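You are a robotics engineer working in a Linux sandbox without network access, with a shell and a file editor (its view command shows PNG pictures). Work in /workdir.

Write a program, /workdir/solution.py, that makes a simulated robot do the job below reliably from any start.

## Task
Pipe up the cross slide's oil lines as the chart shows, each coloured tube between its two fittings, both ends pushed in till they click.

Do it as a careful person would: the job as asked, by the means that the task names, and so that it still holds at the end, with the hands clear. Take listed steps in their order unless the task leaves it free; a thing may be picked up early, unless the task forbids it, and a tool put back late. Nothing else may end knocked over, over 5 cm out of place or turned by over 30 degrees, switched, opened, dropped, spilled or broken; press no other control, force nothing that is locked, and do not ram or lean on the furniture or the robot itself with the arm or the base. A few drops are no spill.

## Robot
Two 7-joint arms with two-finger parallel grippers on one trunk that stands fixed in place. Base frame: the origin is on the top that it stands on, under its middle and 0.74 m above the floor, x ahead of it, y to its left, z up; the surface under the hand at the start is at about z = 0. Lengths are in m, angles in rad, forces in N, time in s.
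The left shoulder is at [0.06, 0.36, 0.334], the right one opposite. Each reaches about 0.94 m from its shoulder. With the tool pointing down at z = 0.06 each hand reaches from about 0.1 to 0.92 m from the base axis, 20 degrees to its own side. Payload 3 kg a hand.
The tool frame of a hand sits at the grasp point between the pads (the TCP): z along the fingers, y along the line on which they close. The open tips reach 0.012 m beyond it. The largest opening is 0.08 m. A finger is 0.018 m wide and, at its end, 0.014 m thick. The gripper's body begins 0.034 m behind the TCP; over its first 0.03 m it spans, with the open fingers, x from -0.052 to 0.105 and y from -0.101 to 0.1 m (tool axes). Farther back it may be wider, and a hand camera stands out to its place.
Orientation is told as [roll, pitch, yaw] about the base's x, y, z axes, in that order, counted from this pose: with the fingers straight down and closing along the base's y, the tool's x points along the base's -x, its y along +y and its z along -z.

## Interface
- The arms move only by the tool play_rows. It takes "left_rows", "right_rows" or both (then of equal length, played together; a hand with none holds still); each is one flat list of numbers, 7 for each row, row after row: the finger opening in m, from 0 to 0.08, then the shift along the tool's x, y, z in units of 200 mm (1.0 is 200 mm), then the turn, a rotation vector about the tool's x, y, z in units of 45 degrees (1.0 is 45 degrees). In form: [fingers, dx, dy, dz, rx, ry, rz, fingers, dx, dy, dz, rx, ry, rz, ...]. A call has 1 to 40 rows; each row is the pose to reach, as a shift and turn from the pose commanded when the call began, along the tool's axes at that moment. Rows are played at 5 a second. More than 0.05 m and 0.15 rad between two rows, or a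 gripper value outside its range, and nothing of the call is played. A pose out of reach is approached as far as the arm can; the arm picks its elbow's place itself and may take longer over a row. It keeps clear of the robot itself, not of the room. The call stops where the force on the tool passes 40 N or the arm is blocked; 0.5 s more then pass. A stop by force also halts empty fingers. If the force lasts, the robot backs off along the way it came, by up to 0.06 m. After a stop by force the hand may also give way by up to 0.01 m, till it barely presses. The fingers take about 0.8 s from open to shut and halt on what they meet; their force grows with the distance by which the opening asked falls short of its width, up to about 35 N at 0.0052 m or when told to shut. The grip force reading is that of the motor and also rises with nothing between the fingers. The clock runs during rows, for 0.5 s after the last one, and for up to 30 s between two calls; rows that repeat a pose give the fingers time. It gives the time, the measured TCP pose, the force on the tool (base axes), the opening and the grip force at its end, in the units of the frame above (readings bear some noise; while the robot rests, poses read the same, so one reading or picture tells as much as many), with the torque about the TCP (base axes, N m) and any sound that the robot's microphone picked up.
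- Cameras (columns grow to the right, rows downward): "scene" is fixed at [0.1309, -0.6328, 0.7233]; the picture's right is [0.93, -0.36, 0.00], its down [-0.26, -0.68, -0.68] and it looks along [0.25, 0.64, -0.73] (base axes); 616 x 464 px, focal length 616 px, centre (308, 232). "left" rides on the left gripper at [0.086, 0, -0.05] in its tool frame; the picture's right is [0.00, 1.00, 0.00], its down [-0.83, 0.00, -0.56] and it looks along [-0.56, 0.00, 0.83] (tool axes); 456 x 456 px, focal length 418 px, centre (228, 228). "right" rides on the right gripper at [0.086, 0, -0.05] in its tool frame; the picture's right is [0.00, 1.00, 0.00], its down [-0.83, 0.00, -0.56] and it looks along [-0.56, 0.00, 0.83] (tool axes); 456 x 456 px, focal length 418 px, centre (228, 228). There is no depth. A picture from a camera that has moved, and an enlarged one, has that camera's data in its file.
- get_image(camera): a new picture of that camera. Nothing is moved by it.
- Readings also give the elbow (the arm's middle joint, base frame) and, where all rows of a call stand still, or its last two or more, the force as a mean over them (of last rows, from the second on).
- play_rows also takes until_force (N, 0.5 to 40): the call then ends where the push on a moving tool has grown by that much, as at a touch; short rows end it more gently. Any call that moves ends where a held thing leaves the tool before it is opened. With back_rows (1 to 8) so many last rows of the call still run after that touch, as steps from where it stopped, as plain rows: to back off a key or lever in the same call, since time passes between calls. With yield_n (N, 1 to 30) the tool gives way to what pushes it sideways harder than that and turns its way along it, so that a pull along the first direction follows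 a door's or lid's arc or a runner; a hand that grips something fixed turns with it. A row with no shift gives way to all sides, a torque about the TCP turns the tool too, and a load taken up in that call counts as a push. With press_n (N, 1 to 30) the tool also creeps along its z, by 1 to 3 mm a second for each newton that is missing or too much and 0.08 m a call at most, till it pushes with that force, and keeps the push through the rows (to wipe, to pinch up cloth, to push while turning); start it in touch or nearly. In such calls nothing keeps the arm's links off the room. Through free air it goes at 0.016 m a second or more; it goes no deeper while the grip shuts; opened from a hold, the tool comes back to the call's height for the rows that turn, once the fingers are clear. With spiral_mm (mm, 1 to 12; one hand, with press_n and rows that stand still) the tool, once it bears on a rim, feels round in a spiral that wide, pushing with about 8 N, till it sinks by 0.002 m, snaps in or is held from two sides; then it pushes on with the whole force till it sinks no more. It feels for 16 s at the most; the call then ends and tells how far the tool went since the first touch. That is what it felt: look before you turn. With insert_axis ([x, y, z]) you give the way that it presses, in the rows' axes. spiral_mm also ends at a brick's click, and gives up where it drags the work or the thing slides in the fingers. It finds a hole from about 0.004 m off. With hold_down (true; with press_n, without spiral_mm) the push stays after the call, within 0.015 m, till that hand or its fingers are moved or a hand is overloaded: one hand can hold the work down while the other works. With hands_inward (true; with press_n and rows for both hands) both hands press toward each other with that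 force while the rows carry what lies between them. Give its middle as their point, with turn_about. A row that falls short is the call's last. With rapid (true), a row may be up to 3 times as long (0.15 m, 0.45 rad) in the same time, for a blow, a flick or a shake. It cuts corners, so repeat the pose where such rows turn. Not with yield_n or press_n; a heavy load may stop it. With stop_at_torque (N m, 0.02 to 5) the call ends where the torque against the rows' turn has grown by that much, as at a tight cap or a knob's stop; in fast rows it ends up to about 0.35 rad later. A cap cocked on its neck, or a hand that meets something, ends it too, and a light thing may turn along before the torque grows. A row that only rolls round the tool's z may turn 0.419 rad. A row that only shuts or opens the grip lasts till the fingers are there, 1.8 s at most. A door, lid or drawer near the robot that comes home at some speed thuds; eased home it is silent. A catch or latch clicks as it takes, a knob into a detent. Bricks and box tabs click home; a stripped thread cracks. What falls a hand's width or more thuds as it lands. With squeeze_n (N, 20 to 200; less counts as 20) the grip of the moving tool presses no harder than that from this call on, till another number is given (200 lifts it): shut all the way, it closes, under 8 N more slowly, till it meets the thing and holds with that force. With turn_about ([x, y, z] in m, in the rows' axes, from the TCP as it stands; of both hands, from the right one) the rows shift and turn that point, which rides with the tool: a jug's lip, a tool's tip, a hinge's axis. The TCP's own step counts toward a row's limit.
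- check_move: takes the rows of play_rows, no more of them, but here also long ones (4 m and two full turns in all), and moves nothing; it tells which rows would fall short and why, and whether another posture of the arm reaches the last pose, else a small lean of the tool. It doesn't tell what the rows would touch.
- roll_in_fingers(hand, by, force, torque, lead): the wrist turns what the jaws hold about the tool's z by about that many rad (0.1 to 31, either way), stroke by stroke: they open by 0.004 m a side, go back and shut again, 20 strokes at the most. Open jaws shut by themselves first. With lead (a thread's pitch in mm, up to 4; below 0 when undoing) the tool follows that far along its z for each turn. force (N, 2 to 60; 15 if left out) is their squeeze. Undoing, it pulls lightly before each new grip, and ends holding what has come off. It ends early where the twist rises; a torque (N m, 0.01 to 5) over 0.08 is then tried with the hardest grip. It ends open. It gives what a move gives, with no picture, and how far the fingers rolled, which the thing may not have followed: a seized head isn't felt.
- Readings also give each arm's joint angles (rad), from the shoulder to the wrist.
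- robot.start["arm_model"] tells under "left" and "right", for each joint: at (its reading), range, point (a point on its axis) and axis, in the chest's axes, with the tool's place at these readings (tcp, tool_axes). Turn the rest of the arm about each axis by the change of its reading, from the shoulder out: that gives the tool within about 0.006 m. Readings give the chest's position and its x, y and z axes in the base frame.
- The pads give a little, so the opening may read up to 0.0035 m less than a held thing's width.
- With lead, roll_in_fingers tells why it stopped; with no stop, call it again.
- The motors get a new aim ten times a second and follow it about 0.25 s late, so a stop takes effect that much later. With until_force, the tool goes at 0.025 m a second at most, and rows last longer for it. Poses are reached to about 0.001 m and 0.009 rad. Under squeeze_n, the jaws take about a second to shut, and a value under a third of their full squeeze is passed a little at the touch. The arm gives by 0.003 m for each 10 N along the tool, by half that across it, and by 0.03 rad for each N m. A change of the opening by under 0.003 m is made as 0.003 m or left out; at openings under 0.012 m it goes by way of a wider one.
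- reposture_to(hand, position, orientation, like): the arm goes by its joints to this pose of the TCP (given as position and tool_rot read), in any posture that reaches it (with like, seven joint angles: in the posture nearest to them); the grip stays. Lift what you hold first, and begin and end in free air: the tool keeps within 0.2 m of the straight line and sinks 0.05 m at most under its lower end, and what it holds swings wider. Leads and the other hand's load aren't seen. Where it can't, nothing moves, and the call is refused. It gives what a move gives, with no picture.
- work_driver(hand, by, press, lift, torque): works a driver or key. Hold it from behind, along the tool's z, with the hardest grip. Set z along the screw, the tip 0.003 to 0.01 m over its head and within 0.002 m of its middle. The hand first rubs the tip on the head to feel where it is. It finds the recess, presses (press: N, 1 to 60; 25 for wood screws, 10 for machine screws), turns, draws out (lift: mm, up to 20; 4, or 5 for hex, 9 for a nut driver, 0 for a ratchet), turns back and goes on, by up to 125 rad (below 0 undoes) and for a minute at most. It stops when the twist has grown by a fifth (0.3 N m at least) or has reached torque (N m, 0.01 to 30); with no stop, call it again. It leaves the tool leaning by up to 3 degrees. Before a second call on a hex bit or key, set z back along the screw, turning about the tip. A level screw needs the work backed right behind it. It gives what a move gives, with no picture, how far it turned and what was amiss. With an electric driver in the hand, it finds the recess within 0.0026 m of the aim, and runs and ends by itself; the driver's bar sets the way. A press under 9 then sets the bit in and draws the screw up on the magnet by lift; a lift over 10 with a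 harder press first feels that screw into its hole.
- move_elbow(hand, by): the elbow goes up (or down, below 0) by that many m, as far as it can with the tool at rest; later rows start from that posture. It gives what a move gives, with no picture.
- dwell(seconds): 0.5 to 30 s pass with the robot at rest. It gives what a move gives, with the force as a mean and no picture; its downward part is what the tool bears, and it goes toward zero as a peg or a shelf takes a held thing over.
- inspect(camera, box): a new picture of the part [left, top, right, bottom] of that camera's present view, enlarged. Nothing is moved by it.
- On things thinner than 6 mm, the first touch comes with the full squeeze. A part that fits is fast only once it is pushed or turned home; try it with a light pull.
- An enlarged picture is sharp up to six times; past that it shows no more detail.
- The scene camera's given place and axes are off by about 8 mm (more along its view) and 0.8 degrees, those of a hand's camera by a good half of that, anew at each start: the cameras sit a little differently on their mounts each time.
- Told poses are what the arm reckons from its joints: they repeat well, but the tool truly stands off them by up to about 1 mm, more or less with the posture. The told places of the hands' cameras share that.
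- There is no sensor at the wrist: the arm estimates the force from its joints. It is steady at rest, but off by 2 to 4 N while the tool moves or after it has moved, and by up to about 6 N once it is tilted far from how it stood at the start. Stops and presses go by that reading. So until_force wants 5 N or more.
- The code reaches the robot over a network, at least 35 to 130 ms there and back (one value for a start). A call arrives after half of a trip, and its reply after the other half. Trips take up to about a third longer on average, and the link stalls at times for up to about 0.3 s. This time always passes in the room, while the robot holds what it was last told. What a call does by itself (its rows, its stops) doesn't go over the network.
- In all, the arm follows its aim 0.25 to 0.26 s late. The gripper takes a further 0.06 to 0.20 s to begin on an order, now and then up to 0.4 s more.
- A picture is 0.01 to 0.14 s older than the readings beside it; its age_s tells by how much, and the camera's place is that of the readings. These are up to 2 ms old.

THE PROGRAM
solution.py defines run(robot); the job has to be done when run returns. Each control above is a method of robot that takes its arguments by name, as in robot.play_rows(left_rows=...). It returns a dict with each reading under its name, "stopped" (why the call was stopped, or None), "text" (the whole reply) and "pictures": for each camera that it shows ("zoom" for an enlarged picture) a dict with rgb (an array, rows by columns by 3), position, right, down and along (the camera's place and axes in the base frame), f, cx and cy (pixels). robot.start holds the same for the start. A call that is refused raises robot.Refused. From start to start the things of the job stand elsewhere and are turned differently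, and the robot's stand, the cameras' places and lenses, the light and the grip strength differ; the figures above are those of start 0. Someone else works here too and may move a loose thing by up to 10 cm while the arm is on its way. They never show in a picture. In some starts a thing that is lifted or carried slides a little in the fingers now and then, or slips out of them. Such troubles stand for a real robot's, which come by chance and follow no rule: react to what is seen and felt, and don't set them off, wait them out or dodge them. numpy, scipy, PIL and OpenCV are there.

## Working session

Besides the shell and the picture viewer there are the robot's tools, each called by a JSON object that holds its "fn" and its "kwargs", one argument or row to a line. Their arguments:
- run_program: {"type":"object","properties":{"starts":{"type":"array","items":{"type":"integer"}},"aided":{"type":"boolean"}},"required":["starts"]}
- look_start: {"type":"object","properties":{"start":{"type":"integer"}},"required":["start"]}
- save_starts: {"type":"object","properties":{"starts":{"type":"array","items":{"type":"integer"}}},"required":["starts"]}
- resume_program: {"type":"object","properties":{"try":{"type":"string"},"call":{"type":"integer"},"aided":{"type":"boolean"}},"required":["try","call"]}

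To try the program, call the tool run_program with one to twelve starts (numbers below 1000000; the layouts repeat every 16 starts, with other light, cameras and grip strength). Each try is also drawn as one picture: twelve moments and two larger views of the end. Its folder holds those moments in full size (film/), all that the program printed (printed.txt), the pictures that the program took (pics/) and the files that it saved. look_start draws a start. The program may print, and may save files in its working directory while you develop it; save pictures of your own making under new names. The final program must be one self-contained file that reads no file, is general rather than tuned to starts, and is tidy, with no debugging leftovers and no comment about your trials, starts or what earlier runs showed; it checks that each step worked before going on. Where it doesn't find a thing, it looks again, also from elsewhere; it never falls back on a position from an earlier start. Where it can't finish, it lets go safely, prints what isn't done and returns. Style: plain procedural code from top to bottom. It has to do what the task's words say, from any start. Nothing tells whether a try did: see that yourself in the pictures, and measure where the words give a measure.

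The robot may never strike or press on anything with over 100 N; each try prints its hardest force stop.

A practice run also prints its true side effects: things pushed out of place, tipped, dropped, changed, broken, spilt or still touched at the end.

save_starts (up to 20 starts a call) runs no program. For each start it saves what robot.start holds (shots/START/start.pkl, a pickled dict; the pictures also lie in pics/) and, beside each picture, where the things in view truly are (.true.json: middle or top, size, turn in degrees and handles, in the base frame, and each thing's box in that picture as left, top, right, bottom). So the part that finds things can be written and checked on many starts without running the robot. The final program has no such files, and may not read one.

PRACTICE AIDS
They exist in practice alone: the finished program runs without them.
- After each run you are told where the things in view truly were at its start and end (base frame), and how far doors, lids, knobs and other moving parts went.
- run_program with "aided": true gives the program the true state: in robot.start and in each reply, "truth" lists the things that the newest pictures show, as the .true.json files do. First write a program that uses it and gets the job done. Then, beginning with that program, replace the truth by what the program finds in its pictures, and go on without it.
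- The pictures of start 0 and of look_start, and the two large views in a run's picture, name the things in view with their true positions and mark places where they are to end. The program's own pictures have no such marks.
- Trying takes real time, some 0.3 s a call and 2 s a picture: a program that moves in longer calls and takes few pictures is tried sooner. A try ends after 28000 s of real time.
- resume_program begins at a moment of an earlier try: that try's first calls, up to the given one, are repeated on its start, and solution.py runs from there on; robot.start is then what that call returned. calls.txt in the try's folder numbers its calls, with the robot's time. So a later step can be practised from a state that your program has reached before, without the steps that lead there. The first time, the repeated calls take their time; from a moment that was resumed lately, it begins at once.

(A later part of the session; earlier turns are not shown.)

```bash
cd /workdir; cat dev/src.py
```

```text
"""Pipe up the cross slide's oil lines as the chart shows."""
from collections import namedtuple
from contextlib import suppress
from itertools import product
from types import SimpleNamespace

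import cv2
import numpy as np
from scipy import ndimage
from scipy.optimize import least_squares, linear_sum_assignment
from scipy.spatial import cKDTree
from scipy.spatial.transform import Rotation
import pickle, time  #DBG
def log(*a):  #DBG
    with open('log.txt', 'a') as f:  #DBG
        print(f'[{cell.calls} {cell.reply.get("t", 0):.0f}]', *[np.round(x, 4).tolist() if isinstance(x, (np.ndarray, float, np.floating)) else x for x in a], file=f)  #DBG
def keep(tag, **data):  #DBG
    with open('data.pkl', 'ab') as f:  #DBG
        pickle.dump(dict(data, tag=tag, call=cell.calls), f)  #DBG
def snap(tag):  #DBG
    r = cell.robot.get_image(camera='scene'); cell.calls += 1; log('scene', tag, [t['centre'] for t in r.get('truth', []) if t['name'] == cell.colour + ' tube end'], cell.pose[cell.busy or 'left'][:4])  #DBG
def small(p):  #DBG
    return dict(p, rgb=p['rgb'].astype(np.uint8))  #DBG

HANDS = ('left', 'right')
SIDE = {'left': 1, 'right': -1}
OTHER = {'left': 'right', 'right': 'left'}

# The hand: its camera in the tool frame, and the tilt at which that looks straight down.
FINGERS_DOWN = np.diag([-1.0, 1.0, -1.0])
CAMERA_PLACE = np.array([0.086, 0.0, -0.05])
CAMERA_AHEAD = np.array([-0.5634, 0.0, 0.8262])
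PLUMB = np.arcsin(0.5634)
PARKED_JOINTS = [-0.19, -0.12, -0.24, 2.06, -0.26, 1.76, -0.39]
PICK_OPENING = 0.026

# The tops of the fittings, from the foot of the manifold's middle.
FITTINGS = {
    'OUT': (0.108, 0.135, 0.040),
    'GIB': (0.112, 0.029, 0.048), 'NUT': (0.112, -0.055, 0.048), 'STOP': (0.112, -0.139, 0.048),
    'WAY': (0.175, -0.013, 0.048), 'SCREW': (0.175, -0.097, 0.048),
    'IN': (0.0, 0.10, 0.034), '1': (0.0, 0.06, 0.034), '2': (0.0, 0.02, 0.034),
    '3': (0.0, -0.02, 0.034), '4': (0.0, -0.06, 0.034), '5': (0.0, -0.10, 0.034),
}

cell = SimpleNamespace()


# ---------------------------------------------------------------- moving
# A pose is [x, y, z, yaw, tilt, roll]. The tilt is about the line on which the fingers close;
# the roll takes that line out of the level.

def axes_of(pose):
    return Rotation.from_euler('ZXY', pose[[3, 5, 4]]).as_matrix() @ FINGERS_DOWN


def pose_at(point, yaw=0.0, tilt=0.0, offset=(0, 0, 0), roll=0.0):
    """The pose that brings the place `offset` of the tool frame to `point`."""
    pose = np.array([*point, yaw, tilt, roll])
    pose[:3] -= axes_of(pose) @ offset
    return pose


def raised(pose, by):
    return pose + [0, 0, by, 0, 0, 0]


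def wrap(angle, about=0.0):
    return about + (angle - about + np.pi) % (2 * np.pi) - np.pi


def note(reply):
    """Take the readings of a reply over."""
    cell.reply = reply
    for hand in HANDS:
        turn = Rotation.from_euler('xyz', reply[hand + '_tool_rot'])
        yaw, roll, tilt = turn.as_euler('ZXY')
        cell.pose[hand] = np.array([*reply[hand + '_position'], wrap(yaw, cell.pose[hand][3]), tilt, roll])
    if 'heard: pop' in reply.get('text', ''):
        cell.popped = True


def rows_for(hand, poses):
    here, axes = cell.pose[hand], axes_of(cell.pose[hand])
    rows = []
    for pose in poses:
        turn = Rotation.from_matrix(axes.T @ axes_of(pose)).as_rotvec()
        rows += [cell.opening[hand], *((pose[:3] - here[:3]) @ axes / 0.2), *(turn / (np.pi / 4))]
    return {hand + '_rows': [float(value) for value in rows]}


def path_through(poses, speed):
    """Steps along a chain of poses that start and end gently."""
    poses = np.array(poses)
    legs = np.diff(poses, axis=0)
    steps = np.maximum(np.linalg.norm(legs[:, :3], axis=1) / (speed / 5), np.linalg.norm(legs[:, 3:], axis=1) / 0.13)
    marks = np.r_[0, np.cumsum(steps + 1e-6)]
    count = int(np.ceil(marks[-1])) + 2
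    pace = np.minimum(np.minimum(np.arange(1, count + 1), np.arange(count, 0, -1)), 3)
    done = np.cumsum(pace) / pace.sum() * marks[-1]
    return list(np.transpose([np.interp(done, marks, column) for column in poses.T]))


def distance_to(hand, pose):
    """How far a hand is from a pose; a turn counts as the way of a point 0.1 m out."""
    gap = cell.pose[hand] - pose
    return np.linalg.norm(np.r_[gap[:3], 0.1 * wrap(gap[3:])])


def move(hand, *poses, speed=0.22, **stops):
    """Move a hand through the poses; tell whether it arrived."""
    path = path_through([cell.pose[hand], *poses], speed)
    rows = 40 if np.ptp(path, axis=0)[3:].sum() < 3 else 22
    for first in range(0, len(path), rows):
        part = path[first:first + rows]
        note(cell.robot.play_rows(**rows_for(hand, part), **stops))
        cell.calls += 1  #DBG
        cell.pose[hand][3] = wrap(cell.pose[hand][3], min(part, key=lambda pose: distance_to(hand, pose))[3])
        if cell.reply['stopped'] or distance_to(hand, part[-1]) > 0.01:
            break
    miss = cell.pose[hand] - poses[-1]  #DBG
    log(hand, 'to', poses[-1][:5], 'miss', np.round(miss * 1000).astype(int).tolist(), 'q', np.round(cell.reply[hand + '_joint angles'], 2), 'F', np.round(cell.reply[hand + '_ft_force'], 1), 'w', cell.reply[hand + '_gripper_width'], (cell.reply['stopped'] or '')[:90], [l for l in cell.reply['text'].split('\n') if not l.startswith(('left_', 'right_', 'chest', 't:', 'truth', 'stopped')) and 'joints allow' not in l] or '')  #DBG
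    return not cell.reply['stopped'] and distance_to(hand, poses[-1]) < 0.01


def set_fingers(hand, opening, **how):
    cell.opening[hand] = opening
    note(cell.robot.play_rows(**{hand + '_rows': [opening, 0, 0, 0, 0, 0, 0] * 3}, **how))
    cell.calls += 1  #DBG
    log(hand, 'fingers', opening, width(hand), cell.reply[hand + '_gripper_force'], cell.reply[hand + '_ft_force'])  #DBG


def shut(hand):
    """Shut the fingers, at first gently; open them again if one of them bears on something fixed."""
    set_fingers(hand, 0.0, squeeze_n=20)
    free = not cell.reply['stopped'] and np.linalg.norm(cell.reply[hand + '_ft_force']) < 20
    set_fingers(hand, 0.0 if free else PICK_OPENING, squeeze_n=200)


def width(hand):
    return cell.reply[hand + '_gripper_width']


def shoulder(hand):
    return np.array([0.06, 0.36 * SIDE[hand], 0.334])


def wrist_middle(hand, point):
    """The yaw at which the last joint is in the middle of its range."""
    away = point[:3] - shoulder(hand)
    return np.arctan2(away[1], away[0]) - SIDE[hand] * np.pi / 4


def wrist_yaw(hand, point, yaw):
    return wrap(yaw, wrist_middle(hand, point))


def stretch(hand, pose):
    """The distance from the shoulder to the wrist."""
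    along = axes_of(pose)[:, 2]
    back = shoulder(hand) - pose[:3] + 0.21 * along
    return np.hypot(back @ along, np.linalg.norm(np.cross(back, along)) - 0.088)


def from_other_arm(hand, pose):
    """The level way from the other arm's shoulder to the wrist."""
    return (pose[:3] - 0.21 * axes_of(pose)[:, 2] - shoulder(OTHER[hand]))[:2]


def reach_margin(hand, pose):
    """How far a pose lies inside what the arm reaches in its usual posture."""
    span, twist = stretch(hand, pose), abs(pose[3] - wrist_middle(hand, pose))
    return min(span - 0.205, 0.70 - span, 0.1 * (2.65 - twist), np.linalg.norm(from_other_arm(hand, pose)) - 0.25)


def eased(hand, pose):
    """The pose, shifted on its level as far as is needed to reach it with ease."""
    pose = pose.copy()
    for _ in range(60):
        span, away = stretch(hand, pose), from_other_arm(hand, pose)
        if not 0.225 < span < 0.68:
            away = (pose[:2] - shoulder(hand)[:2]) * np.sign(0.45 - span)
        elif np.linalg.norm(away) > 0.27:
            break
        pose[:2] += 0.004 * away / np.linalg.norm(away)
    return pose


def way_through(hand, poses):
    """The way along a chain of poses, bent where it would be out of reach."""
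    chain, way = [cell.pose[hand], *poses], []
    for start, end in zip(chain, chain[1:]):
        count = 2 + int(np.linalg.norm((end - start) * [10, 10, 10, 2, 2, 2]))
        way += [eased(hand, start + (end - start) * step / count) for step in range(1, count + 1)]
    return way[:-1] + [poses[-1]]


def travel(hand, *poses, speed=0.22):
    return move(hand, *way_through(hand, poses), speed=speed)


def reachable(hand, poses):
    text = cell.robot.check_move(**rows_for(hand, poses[-40:]))['text']
    cell.calls += 1  #DBG
    if 'fall short' in text: log('UNREACHABLE', len(poses), text[:200])  #DBG
    return 'fall short' not in text


def fly(hand, pose):
    """Take an empty hand to a pose over the top of everything, once the other is out of its way."""
    def arrives():
        cell.busy, cell.opening[hand], here = hand, opening, cell.pose[hand]
        return travel(hand, *(raised(end, max(0.27 - end[2], 0.0)) for end in (here, pose)), pose)

    opening = cell.opening[hand]
    if cell.busy == OTHER[hand]:
        park(OTHER[hand])
    if arrives():
        return True
    park(hand)
    return arrives()


def park(hand):
    """Take a hand out of the way, and bring its arm back to the usual posture."""
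    here, home = cell.pose[hand], pose_at((0.40, 0.58 * SIDE[hand], 0.38), 0, PLUMB)
    cell.opening[hand] = 0.08 if here[2] > 0.2 else cell.opening[hand]
    arrived = travel(hand, raised(here, max(0.33 - here[2], 0.0)), home)
    if not arrived or np.abs(np.subtract(cell.reply[hand + '_joint angles'], PARKED_JOINTS)).max() > 0.6:
        with suppress(cell.robot.Refused):
            note(cell.robot.reposture_to(hand=hand, position=home[:3].tolist(), orientation=[0.0, PLUMB, 0.0], like=PARKED_JOINTS))
        cell.calls += 1  #DBG
        cell.pose[hand][3] = wrap(cell.pose[hand][3])
        log(hand, 'repostured', np.round(cell.reply[hand + '_joint angles'], 2), cell.pose[hand], cell.reply['stopped'])  #DBG
    cell.opening[hand] = 0.08
    if cell.busy == hand:
        cell.busy = None


# ---------------------------------------------------------------- pictures

def view_pose(target, distance, yaw=0.0, tilt=PLUMB):
    return pose_at(target, yaw, tilt, CAMERA_PLACE + distance * CAMERA_AHEAD)


def remounted(picture, error):
    axes = picture['axes']
    return dict(picture, eye=picture['eye'] + axes @ error[:3], axes=axes @ Rotation.from_rotvec(error[3:]).as_matrix())


def shoot(hand, box=None):
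    """A picture from a hand's camera, or an enlarged part of it, with the camera's true place."""
    if box is None:
        raw = cell.robot.get_image(camera=hand)['pictures'][hand]
    else:
        raw = cell.robot.inspect(camera=hand, box=box)['pictures']['zoom']
    cell.calls += 1  #DBG
    picture = dict(rgb=np.asarray(raw['rgb'], np.float32), eye=np.array(raw['position']), f=raw['f'], hand=hand,
                   axes=np.c_[raw['right'], raw['down'], raw['along']], middle=np.array([raw['cx'], raw['cy']]))
    return remounted(picture, cell.mount[hand])


def project(picture, points):
    seen = (points - picture['eye']) @ picture['axes']
    return picture['middle'] + picture['f'] * seen[..., :2] / seen[..., 2:]


def on_level(picture, pixels, z):
    """Where the rays through these pixels meet the height z."""
    rays = np.c_[(pixels - picture['middle']) / picture['f'], np.ones(len(pixels))] @ picture['axes'].T
    return picture['eye'] + rays * (z - picture['eye'][2]) / rays[:, 2:]


def colours_at(picture, points):
    pixels = (project(picture, points) - 0.5).astype(np.float32)
    return cv2.remap(picture['rgb'], pixels, None, cv2.INTER_LINEAR, borderMode=cv2.BORDER_REPLICATE)


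def level_grid(centre, half, step, z):
    span = np.arange(-half, half + step / 2, step)
    return np.stack(np.broadcast_arrays(centre[0] + span[:, None], centre[1] + span, z), -1)


def ramp(value, zero, one):
    return np.clip((value - zero) / (one - zero), 0, 1).astype(np.float32)


# ---------------------------------------------------------------- the rig

def placed(points, rig):
    """Points of the rig in the base frame; rig is [x, y, z, yaw]."""
    return Rotation.from_rotvec([0, 0, rig[3]]).apply(points) + rig[:3]


def bores_in(picture):
    """The pixels at the middles of holes in brass."""
    rgb = cv2.GaussianBlur(picture['rgb'], (0, 0), 0.6)
    rgb *= np.median(rgb.mean(2)) / np.median(rgb.reshape(-1, 3), 0)
    yellow = rgb[..., :2].min(2) - rgb[..., 2]
    brass = (yellow > 0.25 * (rgb[..., 0] + 10)) & (yellow > 18) & (rgb[..., 1] > 0.55 * rgb[..., 0])
    holes, count = ndimage.label(ndimage.binary_fill_holes(brass) & ~brass)
    sizes = np.bincount(holes.ravel())
    labels = [label for label in range(1, count + 1) if 10 <= sizes[label] <= 900]
    return np.reshape(ndimage.center_of_mass(holes, holes, labels), (-1, 2))[:, ::-1] + 0.5


def match_rig(picture, bores, yaws):
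    """The place of the rig that explains most of the bores, and pairs of fitting and pixel."""
    model = np.array(list(FITTINGS.values()))
    spots = np.array([on_level(picture, bores, z)[:, :2] for z in model[:, 2]])
    best = (0.0, None, [])
    for yaw in yaws:
        origins = spots - placed(model, [0, 0, 0, yaw])[:, None, :2]
        for origin in origins.reshape(-1, 2):
            gaps = np.linalg.norm(origins - origin, axis=2)
            score = ramp(gaps.min(1), 0.01, 0).sum()
            if score > best[0]:
                pairs = [(model[i], bores[gaps[i].argmin()]) for i in np.flatnonzero(gaps.min(1) < 0.007)]
                best = (score, np.array([*origin, 0, yaw]), pairs)
    return best[1:]


def find_rig():
    """Find the rig, and from its bores how each camera truly sits on its hand."""
    rig = None
    for hand, x, y in (('left', 0.38, 0.08), ('right', 0.38, -0.12), ('left', 0.46, 0.28), ('right', 0.28, 0.0)):
        fly(hand, view_pose((x, y, 0), 0.50))
        picture = shoot(hand)
        guess, pairs = match_rig(picture, bores_in(picture), np.radians(np.arange(-30, 31, 2)))
        if len(pairs) >= 7:
            rig = guess
            break
    if rig is None:
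        return False
    views = []
    for hand in HANDS:
        for distance, yaw, tilt in ((0.38, 0.0, PLUMB), (0.36, 0.9, 0.45), (0.27, 0.0, 0.1), (0.36, -0.9, 0.45)):
            fly(hand, view_pose(placed((0.07, 0, 0.04), rig), distance, yaw * SIDE[hand], tilt))
            picture = shoot(hand)
            guess, pairs = match_rig(picture, bores_in(picture), rig[3] + np.radians([-2, -1, 0, 1, 2]))
            if len(pairs) >= 4 and np.linalg.norm(guess[:2] - rig[:2]) < 0.03:
                views.append((picture, *map(np.array, zip(*pairs))))

    def misfit(unknown):
        errors = dict(zip(HANDS, unknown[4:].reshape(2, 6)))
        gaps = [project(remounted(picture, errors[picture['hand']]), placed(tops, unknown[:4])) - pixels
                for picture, tops, pixels in views]
        return np.r_[np.concatenate(gaps).ravel(), unknown[2] / 0.0002, unknown[4:] / np.tile([0.004] * 3 + [0.008] * 3, 2)]

    if any(sum(view[0]['hand'] == hand for view in views) < 2 for hand in HANDS):
        return False
    fit = least_squares(misfit, np.r_[rig, np.zeros(12)], loss='soft_l1', x_scale=0.001)
    cell.rig, cell.mount = fit.x[:4], dict(zip(HANDS, fit.x[4:].reshape(2, 6)))
    log('rig', cell.rig, 'mount', np.round(fit.x[4:] * 1000, 1), [len(v[1]) for v in views], 'rms', float(np.sqrt(np.mean(fit.fun[:-13] ** 2))))  #DBG
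    keep('rig', rig=cell.rig, mount=cell.mount, views=[(dict(v[0], rgb=v[0]['rgb'].astype(np.uint8)), *v[1:]) for v in views])  #DBG
    return True


def begin(robot):
    cell.robot = robot
    cell.calls = 0  #DBG
    cell.pose = {hand: np.zeros(6) for hand in HANDS}
    cell.opening = {hand: 0.08 for hand in HANDS}
    cell.mount = {hand: np.zeros(6) for hand in HANDS}
    cell.busy, cell.popped, cell.seated, cell.failures = None, False, {}, []
    cell.tried_spots = {name: [] for name in FITTINGS}
    cell.covered = set()
    cell.clutter = np.zeros((1, 3))
    note(robot.start)
```

```bash
cd /workdir; cat dev/part2.py dev/chart.py
```

```text
# ---------------------------------------------------------------- room for the hand

# The hand as boxes in its tool frame: x from and to, half of y, z from and to.
HAND_BOXES = (
    (-0.009, 0.009, 0.027, -0.015, 0.010), (-0.010, 0.010, 0.040, -0.036, -0.015),
    (-0.021, 0.021, 0.102, -0.065, -0.036), (-0.031, 0.031, 0.102, -0.125, -0.065),
    (-0.052, -0.020, 0.020, -0.083, -0.048), (0.075, 0.109, 0.013, -0.084, -0.051),
    (0.030, 0.088, 0.008, -0.100, -0.072), (-0.050, 0.050, 0.050, -0.200, -0.113),
    (-0.090, 0.090, 0.090, -0.260, -0.180),
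)
HAND_POINTS = np.concatenate([
    np.stack(np.meshgrid(*(np.linspace(a, b, int((b - a) / 0.01) + 2) for a, b in ((x0, x1), (-y, y), (z0, z1)))), -1).reshape(-1, 3)
    for x0, x1, y, z0, z1 in HAND_BOXES])

# Upright solids: middle x and y, half sizes in x and y, a radius round that, and the top.
RIG_SOLIDS = (
    (-0.007, 0.0, 0.019, 0.122, 0.0, 0.026), (0.0, 0.0, 0.012, 0.146, 0.0, 0.008),
    (0.145, -0.055, 0.058, 0.118, 0.0, 0.042), (0.155, -0.180, 0.012, 0.012, 0.0, 0.033),
    (0.136, 0.134, 0.054, 0.034, 0.0, 0.032), (0.156, 0.135, 0.0, 0.0, 0.030, 0.094),
    (0.156, 0.135, 0.0, 0.0, 0.013, 0.123), (0.15, 0.80, 0.25, 0.20, 0.0, 0.05), (0.96, 0.0, 0.5, 2.0, 0.0, 2.0),
)
ROBOT_SOLIDS = ((0.0, 0.0, 0.0, 0.0, 0.06, 0.6), (0.06, 0.36, 0.0, 0.0, 0.096, 0.4), (0.06, -0.36, 0.0, 0.0, 0.096, 0.4))
CHART_LEAN = np.radians(35)


def solid_distance(points, solids):
    nearest = np.full(len(points), np.inf)
    for x, y, half_x, half_y, radius, top in solids:
        beyond = np.abs(points[:, :2] - (x, y)) - (half_x, half_y)
        sideways = np.linalg.norm(np.maximum(beyond, 0), axis=1) + np.minimum(beyond.max(1), 0) - radius
        nearest = np.minimum(nearest, np.maximum(sideways, points[:, 2] - top))
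    return nearest


def in_rig_frame(points):
    return Rotation.from_rotvec([0, 0, -cell.rig[3]]).apply(points - cell.rig[:3])


def clearance(points, but=None):
    """How far the points stay from the rig, its plugs, the chart, the wall and the robot's stand."""
    local = in_rig_frame(points)
    fittings = [(x, y, 0, 0, 0.009, z + 0.03 * (name in cell.seated)) for name, (x, y, z) in FITTINGS.items() if name != but]
    to_chart = (0.205 - local[:, 0]) * np.cos(CHART_LEAN) + local[:, 2] * np.sin(CHART_LEAN)
    to_chart = np.maximum.reduce([to_chart, local[:, 2] - 0.27, np.abs(local[:, 1] + 0.04) - 0.28])
    return min(solid_distance(local, [*RIG_SOLIDS, *fittings]).min(), solid_distance(points, ROBOT_SOLIDS).min(), to_chart.min())


def hand_clearance(pose, but=None):
    return clearance(HAND_POINTS @ axes_of(pose).T + pose[:3], but)


# ---------------------------------------------------------------- finding plugs
# A plug is a steel stem, a coloured hexagon and a brass cone. Its point is the middle of the
# hexagon, its yaw that of a hand whose camera stands over the stem.

COLOURS = ('red', 'yellow', 'green', 'white', 'orange', 'black')
HUES = {'red': (-20, 11), 'orange': (14, 33), 'yellow': (37, 62), 'green': (95, 165), 'brass': (30, 62)}
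AXIS_HEIGHT = 0.006


def ahead(yaw):
    return np.array([-np.cos(yaw), -np.sin(yaw), 0.0])


def tints(rgb, grey):
    """How much each pixel looks like each material, next to the grey of the bench."""
    rgb = (rgb / grey).astype(np.float32)
    hue, saturation, value = cv2.split(cv2.cvtColor(rgb, cv2.COLOR_RGB2HSV))
    hue = (hue + 60) % 360 - 60
    light, chroma = rgb.mean(2), saturation * value
    vivid, plain = ramp(saturation, 0.15, 0.5) * ramp(chroma, 0.1, 0.5), ramp(saturation, 0.45, 0.25)
    maps = {name: vivid * ramp(hue, low - 3, low + 1) * ramp(hue, high + 3, high - 1) for name, (low, high) in HUES.items()}
    maps['white'] = plain * ramp(light, 1.1, 1.8)
    maps['bright'] = np.max(list(maps.values()), 0)
    maps['black'] = ramp(chroma, 0.45, 0.2) * -2.2 * np.log(np.clip(light, 0.45, 1.6))
    maps['steel'] = plain * ramp(light, 0.9, 1.8)
    return maps


def contrast(tint, inner, outer):
    return np.clip(cv2.filter2D(tint, -1, inner / inner.sum() - outer / outer.sum()), 0, 1)


def plug_score(maps, colour, along, side, soft):
    """At each pixel, how well both flanks of the hexagon, the cone and the stem stand out."""
    def stands_out(material, middle, half, radius, inner_part, outer_part):
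        outside = np.maximum(np.abs(along - middle) - half, np.abs(side) - radius)
        inner = ramp(outside, soft, -soft)
        return contrast(maps[material], inner * inner_part, (ramp(outside, 3 + soft, 3 - soft) - inner) * outer_part)

    flanks = [stands_out(colour, 0, 11, 6.7, ramp(sign * side, 2.5, 3.5), ramp(sign * side, 2.5, 3.5)) for sign in (1, -1)]
    free = ramp(np.abs(along), 11, 12)
    cone = stands_out('brass', -15, 4, 7.75 + along / 4, 1, free * (ramp(np.abs(side), 2, 3) if colour == 'yellow' else 1))
    stem = stands_out('steel', 15.7, 4.7, 2.5, 1, free)
    return (flanks[0] * flanks[1] * np.minimum(*flanks) * cone * (0.12 + 0.88 * stem)) ** 0.2


def tube_score(maps, colour, along, side, soft):
    """At each pixel, how well a straight stretch of tube stands out from both its sides."""
    halves = [ramp(np.abs(along - middle), 9 + soft, 9 - soft) for middle in (-9, 9)]
    core, flanks = ramp(np.abs(side), 1.8 + soft, 1.8 - soft), [ramp(np.abs(side - middle), 2, 1) for middle in (-5.5, 5.5)]
    score = np.sqrt(np.min([contrast(maps[colour], half * core, half * flank) for half in halves for flank in flanks], 0))
    if colour == 'black':  # the shadow of a bright thing is no tube
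        strip = sum(halves) * ramp(np.abs(side), 12, 10)
        score *= ramp(cv2.filter2D(maps['bright'], -1, strip / strip.sum()), 0.05, 0.01)
    return score


def finds_in(picture, colour, score, centre, half, step, yaws):
    """The plugs, or stretches of tube, of a colour that lie on the bench round a place, the best first."""
    grid = level_grid(centre, half, step, AXIS_HEIGHT)
    rgb, pixels = colours_at(picture, grid), project(picture, grid)
    shown = ((pixels > 0) & (pixels < picture['rgb'].shape[0])).all(-1)
    if not shown.any():
        return []
    rgb[~shown] = grey = np.median(rgb[shown], 0)
    maps = tints(rgb, grey)
    things = (maps['bright'] > 0.3) | (maps['black'] > 1.0)
    bulk = 0.15 * things + 0.85 * ndimage.binary_opening(things, np.ones((int(0.0065 / step),) * 2))
    stencil = level_grid((0, 0), round(0.026 / step) * step, step, 0.0) * 1000
    scores = np.array([score(maps, colour, stencil @ ahead(yaw), stencil @ ahead(yaw + np.pi / 2), 500 * step) for yaw in yaws])
    best = scores.max(0) * ndimage.minimum_filter(shown, int(0.024 / step), mode='constant')
    finds = []
    for i, j in np.argwhere((best == ndimage.maximum_filter(best, int(0.025 / step))) & (best > 0.33)):
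        if any(np.linalg.norm(find.point - grid[i, j]) < 0.01 for find in finds):
            continue
        near = np.linalg.norm(grid - grid[i, j], axis=2) < 0.09
        finds.append(SimpleNamespace(
            colour=colour, point=grid[i, j], yaw=yaws[scores[:, i, j].argmax()], score=float(best[i, j]), is_plug=score is plug_score,
            own=grid[near & (maps[colour] > 0.4)], things=grid[near & things], bulk=bulk[near & things] * step ** 2))
    return sorted(finds, key=lambda find: -find.score)


def in_plain_view(picture, point):
    """Whether no part of the rig stands at this point or before it."""
    sight = (picture['eye'] - point) / (picture['eye'][2] - point[2])
    return clearance(point + np.arange(0, 0.13, 0.005)[:, None] * sight) > 0.002


# ---------------------------------------------------------------- the chart
# Each row names a source, shows a bar in the tube's colour and names the fitting that it goes to.
# Places on the chart are counted in lengths of a bar, from the right end of a bar.

SOURCES = ('OUT', '1', '2', '3', '4', '5')
TARGETS = ('IN', 'WAY', 'GIB', 'NUT', 'STOP', 'SCREW')
ROW_PITCH = 0.282


def bars_in(picture):
    """The pixels at the left and right ends of the chart's vivid bars, from the top down."""
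    maps = tints(picture['rgb'], np.median(picture['rgb'][130:330, 130:330], (0, 1)))
    bars = []
    for colour in ('red', 'yellow', 'green', 'orange'):
        solid = ndimage.binary_opening(maps[colour] > 0.4, np.ones((3, 15)))
        for outline in cv2.findContours(solid.astype(np.uint8), cv2.RETR_EXTERNAL, cv2.CHAIN_APPROX_NONE)[0]:
            box = cv2.minAreaRect(outline)
            if max(box[1]) > max(70, 9 * min(box[1])) and cv2.contourArea(outline) > 0.6 * np.prod(box[1]):
                corners = cv2.boxPoints(box)
                bars.append(corners[np.argsort(-corners[:, 0])].reshape(2, 2, 2).mean(1))
    return np.array(sorted(bars, key=lambda bar: -bar[0, 1]))


def glyphs(ink):
    """A word cut to its outline and brought to one size, and how wide it was for its height."""
    rows, columns = np.nonzero(ink > 0.5)
    word = ink[rows.min():rows.max() + 1, columns.min():columns.max() + 1].astype(np.float32)
    shape = cv2.GaussianBlur(cv2.resize(word, (60, 20), interpolation=cv2.INTER_AREA), (0, 0), 1.3)
    return (shape - shape.mean()) / np.linalg.norm(shape - shape.mean()), word.shape[1] / word.shape[0]


def likeness(ink, word):
    if (ink > 0.5).sum() < 30:
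        return 0.0
    printed = cv2.putText(np.zeros((90, 400), np.uint8), word, (10, 70), cv2.FONT_HERSHEY_SIMPLEX, 2, 1, 7)
    (seen, seen_width), (known, known_width) = glyphs(ink), glyphs(printed)
    return (seen * known).sum() - 0.5 * abs(np.log(seen_width / known_width))


def lines_in(picture, bars):
    """What the chart in this picture says: the two fittings of each colour; None if it is unclear."""
    pitch = ROW_PITCH * np.linalg.norm(bars[:, 0] - bars[:, 1], axis=1).mean()
    numbers = np.r_[0, np.cumsum(np.round(np.linalg.norm(np.diff(bars.mean(1), axis=0), axis=1) / pitch))]
    if numbers[-1] > 5 or len(set(numbers)) < len(numbers):
        return None
    places = np.array([(end, number * ROW_PITCH) for number in numbers for end in (-1.0, 0.0)])
    to_pixels = cv2.findHomography(places, bars.reshape(-1, 2))[0]

    def patch(row, left, right, top, bottom):
        grid = np.stack(np.meshgrid(np.arange(left, right, 0.005), row * ROW_PITCH + np.arange(top, bottom, 0.005)), -1)
        pixels = cv2.perspectiveTransform(grid, to_pixels).astype(np.float32)
        return cv2.remap(picture['rgb'], pixels, None, cv2.INTER_LINEAR, borderMode=cv2.BORDER_REPLICATE)

    def bar_tints(row):
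        maps = tints(patch(row, -0.9, -0.1, -0.015, 0.015), np.median(patch(row, -1.09, -1.03, -0.15, 0.03), (0, 1)))
        return [np.clip(np.median(maps[colour]), 0, 1) for colour in COLOURS]

    def word_ink(row):
        light = patch(row, 0.05, 1.04, -0.195, 0.045).mean(2)
        return ramp(light / np.percentile(light, 75), 0.8, 0.4)

    tables = {first: np.array([bar_tints(first + row) for row in range(6)]) for first in range(int(numbers[-1]) - 5, 1)}
    first = max(tables, key=lambda first: tables[first][linear_sum_assignment(-tables[first])].sum())
    colours = linear_sum_assignment(-tables[first])[1]
    matches = np.array([[likeness(word_ink(first + row), word) for word in TARGETS] for row in range(6)])
    rows, words = linear_sum_assignment(-matches)
    cell.chart_debug = (np.round(tables[first][rows, colours], 2), np.round(matches, 2), [word_ink(first + row) for row in range(6)])  #DBG
    if matches[rows, words].min() < 0.2:
        return None
    return {COLOURS[colour]: (source, TARGETS[word]) for colour, source, word in zip(colours, SOURCES, words)}


def read_chart():
    """Bring the chart to the middle of a picture and read it; None if that fails from every place."""
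    for distance, aside in ((0.42, -0.06), (0.46, -0.16), (0.46, 0.06), (0.50, -0.06)):
        for _ in range(3):
            hand = cell.busy or 'right'
            fly(hand, eased(hand, view_pose(placed((0.30, aside, 0.13), cell.rig), distance, 0.0, -0.3)))
            picture = shoot(hand)
            bars = bars_in(picture)
            keep('chart', pic=small(picture))  #DBG
            if len(bars) != 4:
                break
            off_middle = bars[:, 1, 0].mean() - 220
            if abs(off_middle) < 40:
                lines = lines_in(picture, bars)
                if lines:
                    return lines
                break
            aside += off_middle * distance / picture['f']
    return None
```

```bash
cd /workdir; sed -n 1,340p dev/part3.py
```

```text
# ---------------------------------------------------------------- looking over the bench

SURVEY_ASIDES = (-0.42, -0.14, 0.14, 0.42)
BENCH_END = -0.6
PLAIN_SCORE = 0.45


def in_field(picture, points):
    """Whether a picture shows these points, clear of the open fingers."""
    column, row = np.moveaxis(project(picture, points), -1, 0)
    aside = np.abs(column - 228)
    return (aside < 228) & (row > 0) & (row < np.where(aside < 130, 456, 345))


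def note_clutter(picture, but):
    """Remember where anything lies on the bench but the tube of one colour."""
    grid = level_grid(picture['eye'], 0.24, 0.002, 0.003)
    rgb = colours_at(picture, grid)
    around = cv2.medianBlur(rgb.astype(np.uint8), 11)
    odd = ndimage.binary_opening(np.abs(rgb - around).max(2) > 0.3 * around.mean(2), np.ones((1, 2)))
    if but:
        odd &= ndimage.maximum_filter(tints(rgb, np.median(rgb, (0, 1)))[but], 9) < 0.4
    cell.clutter = np.r_[cell.clutter[~in_field(picture, cell.clutter)], grid[odd & in_field(picture, grid)]]


def look_down(x, y, yaw=0.0, colour=None):
    """A picture from straight above a place, taken by the nearer hand."""
    hand = cell.busy if cell.busy and abs(y) < 0.2 else HANDS[int(y < 0)]
    cell.opening[hand] = 0.08
    fly(hand, eased(hand, view_pose((np.clip(x, 0.2, cell.rig[0] + 0.15), y, 0), 0.45, yaw)))
    picture = shoot(hand)
    note_clutter(picture, colour)
    keep('look', pic=small(picture), colour=colour, clutter=cell.clutter)  #DBG
    return picture


def on_bench(picture, colour, score=plug_score):
    finds = finds_in(picture, colour, score, picture['eye'], 0.24, 0.00125, np.radians(np.arange(0, 360, 12)))
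    finds = [find for find in finds if in_field(picture, find.point) and in_plain_view(picture, find.point)]
    finds = [find for find in finds if in_rig_frame(find.point)[1] > BENCH_END]
    log('see', colour, score.__name__, [(np.round(p.point[:2], 3).tolist(), round(float(np.degrees(wrap(p.yaw)))), round(p.score, 2)) for p in finds[:4]])  #DBG
    return finds


def survey():
    """Where on the bench the best plug of each colour lies."""
    way = -1 if cell.busy == 'left' else 1
    pictures = [look_down(0.30, cell.rig[1] + way * aside) for aside in SURVEY_ASIDES]
    plugs = sorted((plug for picture in pictures for colour in COLOURS for plug in on_bench(picture, colour)), key=lambda plug: plug.score)
    return {colour: cell.rig[:3] for colour in COLOURS} | {plug.colour: plug.point for plug in plugs}


def enlarged(hand, point, half):
    """A picture of what lies within `half` of a point."""
    pose, axes = cell.pose[hand], axes_of(cell.pose[hand])
    seen = (point - pose[:3]) @ axes - CAMERA_PLACE
    depth = seen @ CAMERA_AHEAD
    size = int(np.clip(418 * half / depth, 38, 228))
    middle = 228 + 418 * np.array([seen[1], seen @ np.cross(CAMERA_AHEAD, [0, 1, 0])]) / depth
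    column, row = np.clip(middle, size, 456 - size).astype(int).tolist()
    return shoot(hand, [column - size, row - size, column + size, row + size])


def hover(hand, point):
    """Bring the camera over a point on the bench, as low and as plumb as there is room for."""
    views = [eased(hand, view_pose(point, height, 0.0, tilt)) for tilt in (PLUMB, 0.3, 0.0) for height in (0.24, 0.30, 0.36)]
    cell.opening[hand] = 0.08
    fly(hand, max(views, key=lambda view: min(hand_clearance(view), 0.03)))


def study(hand, plug):
    """A plug's exact place from right above it, or None if it isn't there."""
    picture = enlarged(hand, plug.point, 0.05)
    yaws = plug.yaw + np.radians(np.arange(-30, 31, 2))
    plugs = finds_in(picture, plug.colour, plug_score, plug.point, 0.045, 0.0005, yaws)
    plugs = [near for near in plugs if near.score > PLAIN_SCORE and np.linalg.norm(near.point - plug.point) < 0.015]
    keep('study', pic=small(picture), plugs=[SimpleNamespace(point=p.point, yaw=p.yaw, score=p.score) for p in plugs], plug=plug)  #DBG
    log('study', [(p.colour, np.round(p.point[:2], 4).tolist(), round(float(np.degrees(wrap(p.yaw)))), round(p.score, 2)) for p in plugs], [(t['centre'], (t['yaw'] + 90)) for t in cell.reply.get('truth', []) if t['name'] == plug.colour + ' tube end'])  #DBG
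    return plugs[0] if plugs else None


# ---------------------------------------------------------------- picking up and laying down

# A grasp: how far before the hexagon's middle, the tilt, the turn from the plug's own yaw, the opening and a cost.
# A giving grasp leaves the other hand room to take the plug over. The rest serve to shift it:
# by its hexagon or, where that is hemmed in, by the tube behind it.
Grasp = namedtuple('Grasp', 'forward tilt turn opening cost')


def shifting_grasps(forward, opening, cost):
    return tuple(Grasp(forward, tilt, flip + skew, opening + 0.018 * abs(skew), cost + 0.5 * tilt + 0.15 * flip + 0.7 * abs(skew))
                 for tilt, flip, skew in product((0.0, 0.35, 0.7), (0.0, np.pi), (0.0, -0.35, 0.35, -0.7, 0.7)))


GIVING_GRASPS = (Grasp(0.0125, 0.0, 0.0, PICK_OPENING, 0.0), Grasp(0.0105, 0.25, 0.0, PICK_OPENING, 0.5))
PLUG_GRASPS = shifting_grasps(-0.002, PICK_OPENING, 1.4)
NECK_GRASPS = shifting_grasps(-0.036, 0.017, 2.6) + shifting_grasps(-0.055, 0.019, 3.0)
TUBE_GRASPS = shifting_grasps(0.0, 0.02, 1.4)
Failure = namedtuple('Failure', 'point hand grasp blocked')
FRONT_IN_TAKER = np.array([0.0, 0.0, 0.022])
HANGING_LENGTH, HANGING_OFFSET = 0.30, 0.035


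def grasp_pose(hand, find, grasp):
    point = find.point + grasp.forward * ahead(find.yaw)
    on_hexagon = find.is_plug and grasp.forward > -0.02
    point[2] = 0.0114 * np.cos(grasp.tilt) + 0.009 * np.sin(grasp.tilt) + (0.002 if on_hexagon else 0.0005)
    return pose_at(point, wrist_yaw(hand, point, find.yaw + grasp.turn), grasp.tilt)


def low_margin(hand, pose, rise=0.02):
    """The margin of reach at a pose and on the way down to it."""
    return min(reach_margin(hand, pose), reach_margin(hand, raised(pose, rise)))


def givers_for(fitting):
    """The hands whose partner can bring a plug to this fitting."""
    margins = {hand: low_margin(OTHER[hand], seating_pose(fitting, 0.0, 0.0), 0.04) for hand in HANDS}
    return [hand for hand in HANDS if margins[hand] >= min(0, max(margins.values()))]


def hindrance(find, grasp):
    """What the picture shows against a grasp: things under the fingers, or no tube between them."""
    def offsets(points):
        gaps, yaw = points - find.point - grasp.forward * ahead(find.yaw), find.yaw + grasp.turn
        return np.abs(gaps @ ahead(yaw)), np.abs(gaps @ ahead(yaw + np.pi / 2))

    along, side = offsets(find.things)
    under = (along < 0.010) & (np.abs(side - grasp.opening / 2 - 0.007) < 0.007)
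    missed = grasp.forward < -0.02 and not (np.hypot(*offsets(find.own)) < 0.005).any()
    return min(find.bulk[under].sum() / 2e-5, 3.5) + 5.0 * missed


def grasp_cost(find, hand, grasp, fitting, failures):
    """What speaks against a grasp, after these failures at the same place."""
    cost = grasp.cost + hindrance(find, grasp) - 2 * find.score
    # The left hand should take the oiler's plug over, since only it can lay that tube out beside the rig.
    cost += 0.9 * (fitting == 'OUT' and hand == 'left' and grasp in GIVING_GRASPS)
    for failure in failures:
        same_part = abs(failure.grasp.forward - grasp.forward) < 0.017
        cost += 0.4 + 0.7 * (failure.hand == hand) + (3.0 if failure.blocked else 0.5) * same_part
        cost += 9.0 * (failure.hand == hand and failure.grasp == grasp)
    return cost


def choose_grasp(finds, fitting):
    """The cheapest find, hand and grasp for which there is room and reach, or None."""
    options, givers = [], givers_for(fitting)
    for find, hand in product(finds, HANDS):
        failures = [failure for failure in cell.failures if np.linalg.norm(find.point - failure.point) < 0.015]
        grasps = GIVING_GRASPS * (hand in givers) + PLUG_GRASPS + NECK_GRASPS if find.is_plug else TUBE_GRASPS
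        for grasp in grasps * (len(failures) < (4 if find.is_plug and find.score > PLAIN_SCORE else 1)):
            margin = low_margin(hand, grasp_pose(hand, find, grasp))
            if margin > 0:
                options.append((grasp_cost(find, hand, grasp, fitting, failures) + 50 * max(0.015 - margin, 0), find, hand, grasp))
    for _, find, hand, grasp in sorted(options, key=lambda option: option[0]):
        pose, needed = grasp_pose(hand, find, grasp), 0.002 + (grasp.opening - PICK_OPENING) / 2
        if all(hand_clearance(near) > max(needed, 0.001) for near in (pose, eased(hand, raised(pose, 0.04)))):
            log('grasp', hand, np.round(grasp, 3), pose[:5], 'hind', hindrance(find, grasp), 'room', hand_clearance(pose), 'reach', low_margin(hand, pose))  #DBG
            return find, hand, grasp
    return None


def holding(hand, grasp=GIVING_GRASPS[0]):
    """Whether the fingers are shut on a plug; with a shifting grasp, on any part of a tube."""
    return 0.010 < width(hand) < 0.0145 if grasp in GIVING_GRASPS else 0.0007 < width(hand) < 0.018


def let_go(hand):
    set_fingers(hand, PICK_OPENING)
    here = cell.pose[hand]
    move(hand, raised(here, 0.025), speed=0.1)
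    travel(hand, eased(hand, raised(here, 0.14)), speed=0.15)


def pick(hand, find, grasp):
    """Take a find and lift it; give the place of the hexagon's front in the hand, or None."""
    cell.failures.append(Failure(find.point, hand, grasp, False))
    hover(hand, find.point)
    find = study(hand, find) if find.is_plug else find
    if find is None:
        return None
    here, pose = cell.pose[hand], grasp_pose(hand, find, grasp)
    low, near, over = raised(pose, 0.016), eased(hand, raised(pose, 0.04)), eased(hand, raised(pose, 0.11))
    height = max(here[2], over[2]) + 0.07 * (hand_clearance(near) < 0.06)
    cell.opening[hand] = grasp.opening
    if not travel(hand, pose_at((*here[:2], height), here[3]), eased(hand, pose_at((*over[:2], height), pose[3])), speed=0.18):
        return None
    way = way_through(hand, [over, near]) + [low]
    if not reachable(hand, way + [pose]):
        return None
    if move(hand, *way, speed=0.12):
        move(hand, pose, speed=0.014, until_force=9)
    if np.linalg.norm(cell.pose[hand][:3] - pose[:3]) > 0.005:
        cell.failures[-1] = cell.failures[-1]._replace(blocked=True)
    else:
        shut(hand)
        front = (find.point + 0.011 * ahead(find.yaw) - cell.pose[hand][:3]) @ axes_of(cell.pose[hand])
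        if holding(hand, grasp) and move(hand, low, near, over, speed=0.12) and holding(hand, grasp):
            cell.failures.clear()
            return front
        if cell.pose[hand][2] > low[2] and width(hand) > 0.0007:
            move(hand, low, speed=0.08)
    let_go(hand)
    return None


def laying_pose(hand, spot, grasp):
    """The pose that lays a plug on a spot; with no grasp, the plug stands on end in the fingers."""
    if grasp is None:
        return pose_at(spot.point + (0, 0, 0.008), wrist_yaw(hand, spot.point, spot.yaw + np.pi), -0.45, FRONT_IN_TAKER)
    aligned = grasp._replace(tilt=0.0, turn=np.pi * round(grasp.turn / np.pi))
    return raised(grasp_pose(hand, spot, aligned), 0.002 + 0.022 * np.sin(grasp.tilt))


def hanging_pose(hand, spot, fitting):
    """The pose from which the far end of a hanging tube touches down just beyond a spot."""
    point = spot.point + 0.06 * ahead(spot.yaw) + (0, 0, HANGING_LENGTH)
    middle, most = wrist_middle(hand, point), 0.35 if fitting == 'OUT' else 1.0
    yaw = np.clip(np.clip(wrap(spot.yaw), -most, most), middle - 2.4, middle + 2.4)
    return pose_at(point - HANGING_OFFSET * ahead(yaw), yaw, lean_at(fitting))


def free_spot(origin, distances, turns, fitting, carrier, carrying, scatter, drawback):
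    """A clear place round `origin` at which a plug is easy to pick up for this fitting.

    The carrier must reach the pose `carrying(spot)`, and the plug may land short or long by `scatter`.
    """
    clutter, givers, options = cKDTree(cell.clutter), givers_for(fitting), []
    spare = 0.03 + scatter
    for way, distance, turn in product(np.radians(np.arange(-180, 180, 8)), distances, turns):
        spot = SimpleNamespace(point=np.r_[origin[:2], AXIS_HEIGHT] + distance * ahead(way), yaw=way + turn, is_plug=True)
        lane = spot.point + np.arange(-0.06, spare + 0.011, 0.02)[:, None] * ahead(spot.yaw)
        x, y, _ = in_rig_frame(lane).T
        room = min(clearance(lane), 0.50 - np.abs(y).max(), 0.33 - x.max(), lane[:, 0].min() - 0.06, spare)
        reach, giver = max((low_margin(hand, grasp_pose(hand, spot, GIVING_GRASPS[0])), hand) for hand in givers)
        merit = min(clutter.query(lane)[0].min(), 0.05) + room + 5 * min(room, 0) + min(reach, spare) + 3 * min(reach, 0.005)
        merit += 5 * min(low_margin(carrier, carrying(spot)), 0.005) - 0.1 * abs(distance - distances[0]) - 0.015 * abs(turn)
        merit -= drawback(spot) + 0.04 * sum(np.linalg.norm(spot.point - tried) < 0.07 for tried in cell.tried_spots[fitting])
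        spot.why = np.round([reach, low_margin(carrier, carrying(spot)), clutter.query(lane)[0].min(), room, distance, turn, drawback(spot)], 3).tolist()  #DBG
        options.append((merit, grasp_pose(giver, spot, GIVING_GRASPS[0]), spot))

    def with_room_for_hands(option):
        merit, pose, spot = option
        landings = [hand_clearance(pose + np.r_[by * ahead(spot.yaw), 0, 0, 0]) for by in (-scatter, 0, scatter)]
        return merit + 2 * np.minimum(landings, 0.03).mean() + 3 * min(hand_clearance(carrying(spot)), 0.01)

    spot = max(sorted(options, key=lambda option: -option[0])[:40], key=with_room_for_hands)[2]
    cell.tried_spots[fitting].append(spot.point)
    log('spot', spot.point[:2], round(float(np.degrees(wrap(spot.yaw)))), spot.why)  #DBG
    return spot


def length_on_rig(start, end):
    """How much of a straight tube between two places would lie among the fittings."""
    x, y, _ = in_rig_frame(np.linspace(start, end, 30)).T
    return np.linalg.norm((end - start)[:2]) * np.mean((x > -0.03) & (x < 0.21) & (np.abs(y) < 0.17))


def put_down(hand, grasp, origin, distances, fitting):
    """Lay what the hand holds on a free spot round `origin`; give that place."""
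    spot = free_spot(origin, distances, (0.0, -0.6, 0.6), fitting, hand, lambda spot: laying_pose(hand, spot, grasp), 0.0,
                     lambda spot: (0.05 if anchor_of(fitting) else 0.3) * length_on_rig(origin, spot.point))
    here, pose = cell.pose[hand], laying_pose(hand, spot, grasp)
    while hand_clearance(pose) < 0.005 and pose[2] < 0.1:
        pose = raised(pose, 0.005)
    upright = [pose_at((*end[:2], max(here[2], 0.16)), end[3]) for end in (here, pose)]
    if travel(hand, *upright, eased(hand, raised(pose, 0.04)), speed=0.15) and move(hand, raised(pose, 0.015), speed=0.08):
        move(hand, pose, speed=0.02, until_force=7)
    let_go(hand)
    snap('put')  #DBG
    return spot.point


def lay_out(hand, fitting):
    """With the tube hanging from an upright plug, trail its far end onto the bench; give that place and the hand's yaw."""
    def hanging(spot):
        return hanging_pose(hand, spot, fitting)

    def twist_and_crossing(spot):
        return 0.08 * max(abs(wrap(spot.yaw - hanging(spot)[3])) - 1.3, 0) + 0.15 * length_on_rig(top, spot.point)

    top, here = fitting_top(fitting), cell.pose[hand]
    spot = free_spot(top, (0.25,), (0.0,), cell.partner[fitting], hand, hanging, 0.04, twist_and_crossing)
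    start = hanging(spot)
    if here[2] < 0.4:
        travel(hand, eased(hand, raised(here, 0.45 - here[2])), speed=0.1)
    travel(hand, eased(hand, raised(start, 0.1)), eased(hand, raised(start, 0.03)), speed=0.15)
    snap('hang')  #DBG
    touched = start - np.r_[0.06 * ahead(spot.yaw), 0, 0, 0]
    travel(hand, start, raised(touched, -0.05), eased(hand, seating_pose(fitting, start[3], 0.09)), speed=0.1)
    snap('laid')  #DBG
    return spot.point, start[3]


# ---------------------------------------------------------------- from hand to hand
# A plug that was picked off the bench lies across the fingers. The other hand takes it from behind,
# with its fingers crosswise to the first one's, so that the two grips line it up in both directions.

GIVING_TILT, TAKING_ROLL = np.radians(-47), np.radians(50)


def hand_over(giver, front, place, lean):
    """Pass the plug to the other hand, which leans so on it; tell whether that hand holds it."""
    taker, side = OTHER[giver], SIDE[giver]

    def giving(back=0.0):
        return pose_at(place, -side * np.pi / 2, GIVING_TILT, front + (-0.4 * back, 0, back))

    def taking(aside=0.0, back=0.0):
        return pose_at(place, 0.0, lean, FRONT_IN_TAKER + (aside, 0, back), side * TAKING_ROLL)

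    here, level = cell.pose[giver], place[2] + 0.03
    lifted = pose_at((*here[:2], max(level - 0.06, here[2])), here[3])
    if not (travel(giver, lifted, pose_at((*place[:2], level), giving()[3]), giving(), speed=0.2) and holding(giver)):
        return False
    cell.opening[taker] = 0.04
    near = travel(taker, raised(taking(0.05, 0.16), 0.05), taking(0.05, 0.06)) and move(taker, taking(0.05), taking(), speed=0.07)
    keep('fromQ', pic=small(shoot(taker, [108, 170, 348, 410])))  #DBG
    if near:
        set_fingers(taker, 0.0)
    if not (near and 0.010 < width(taker) < 0.016):
        set_fingers(taker, 0.04)
        move(taker, taking(0.05), taking(0.05, 0.10), speed=0.1)
        park(taker)
        return False
    set_fingers(giver, PICK_OPENING)
    move(giver, giving(0.08), speed=0.12)
    park(giver)
    cell.busy = taker
    return holding(taker)


# ---------------------------------------------------------------- pushing in

TIP_IN_TAKER = 0.010
OILER_LEAN = np.radians(-20)
```

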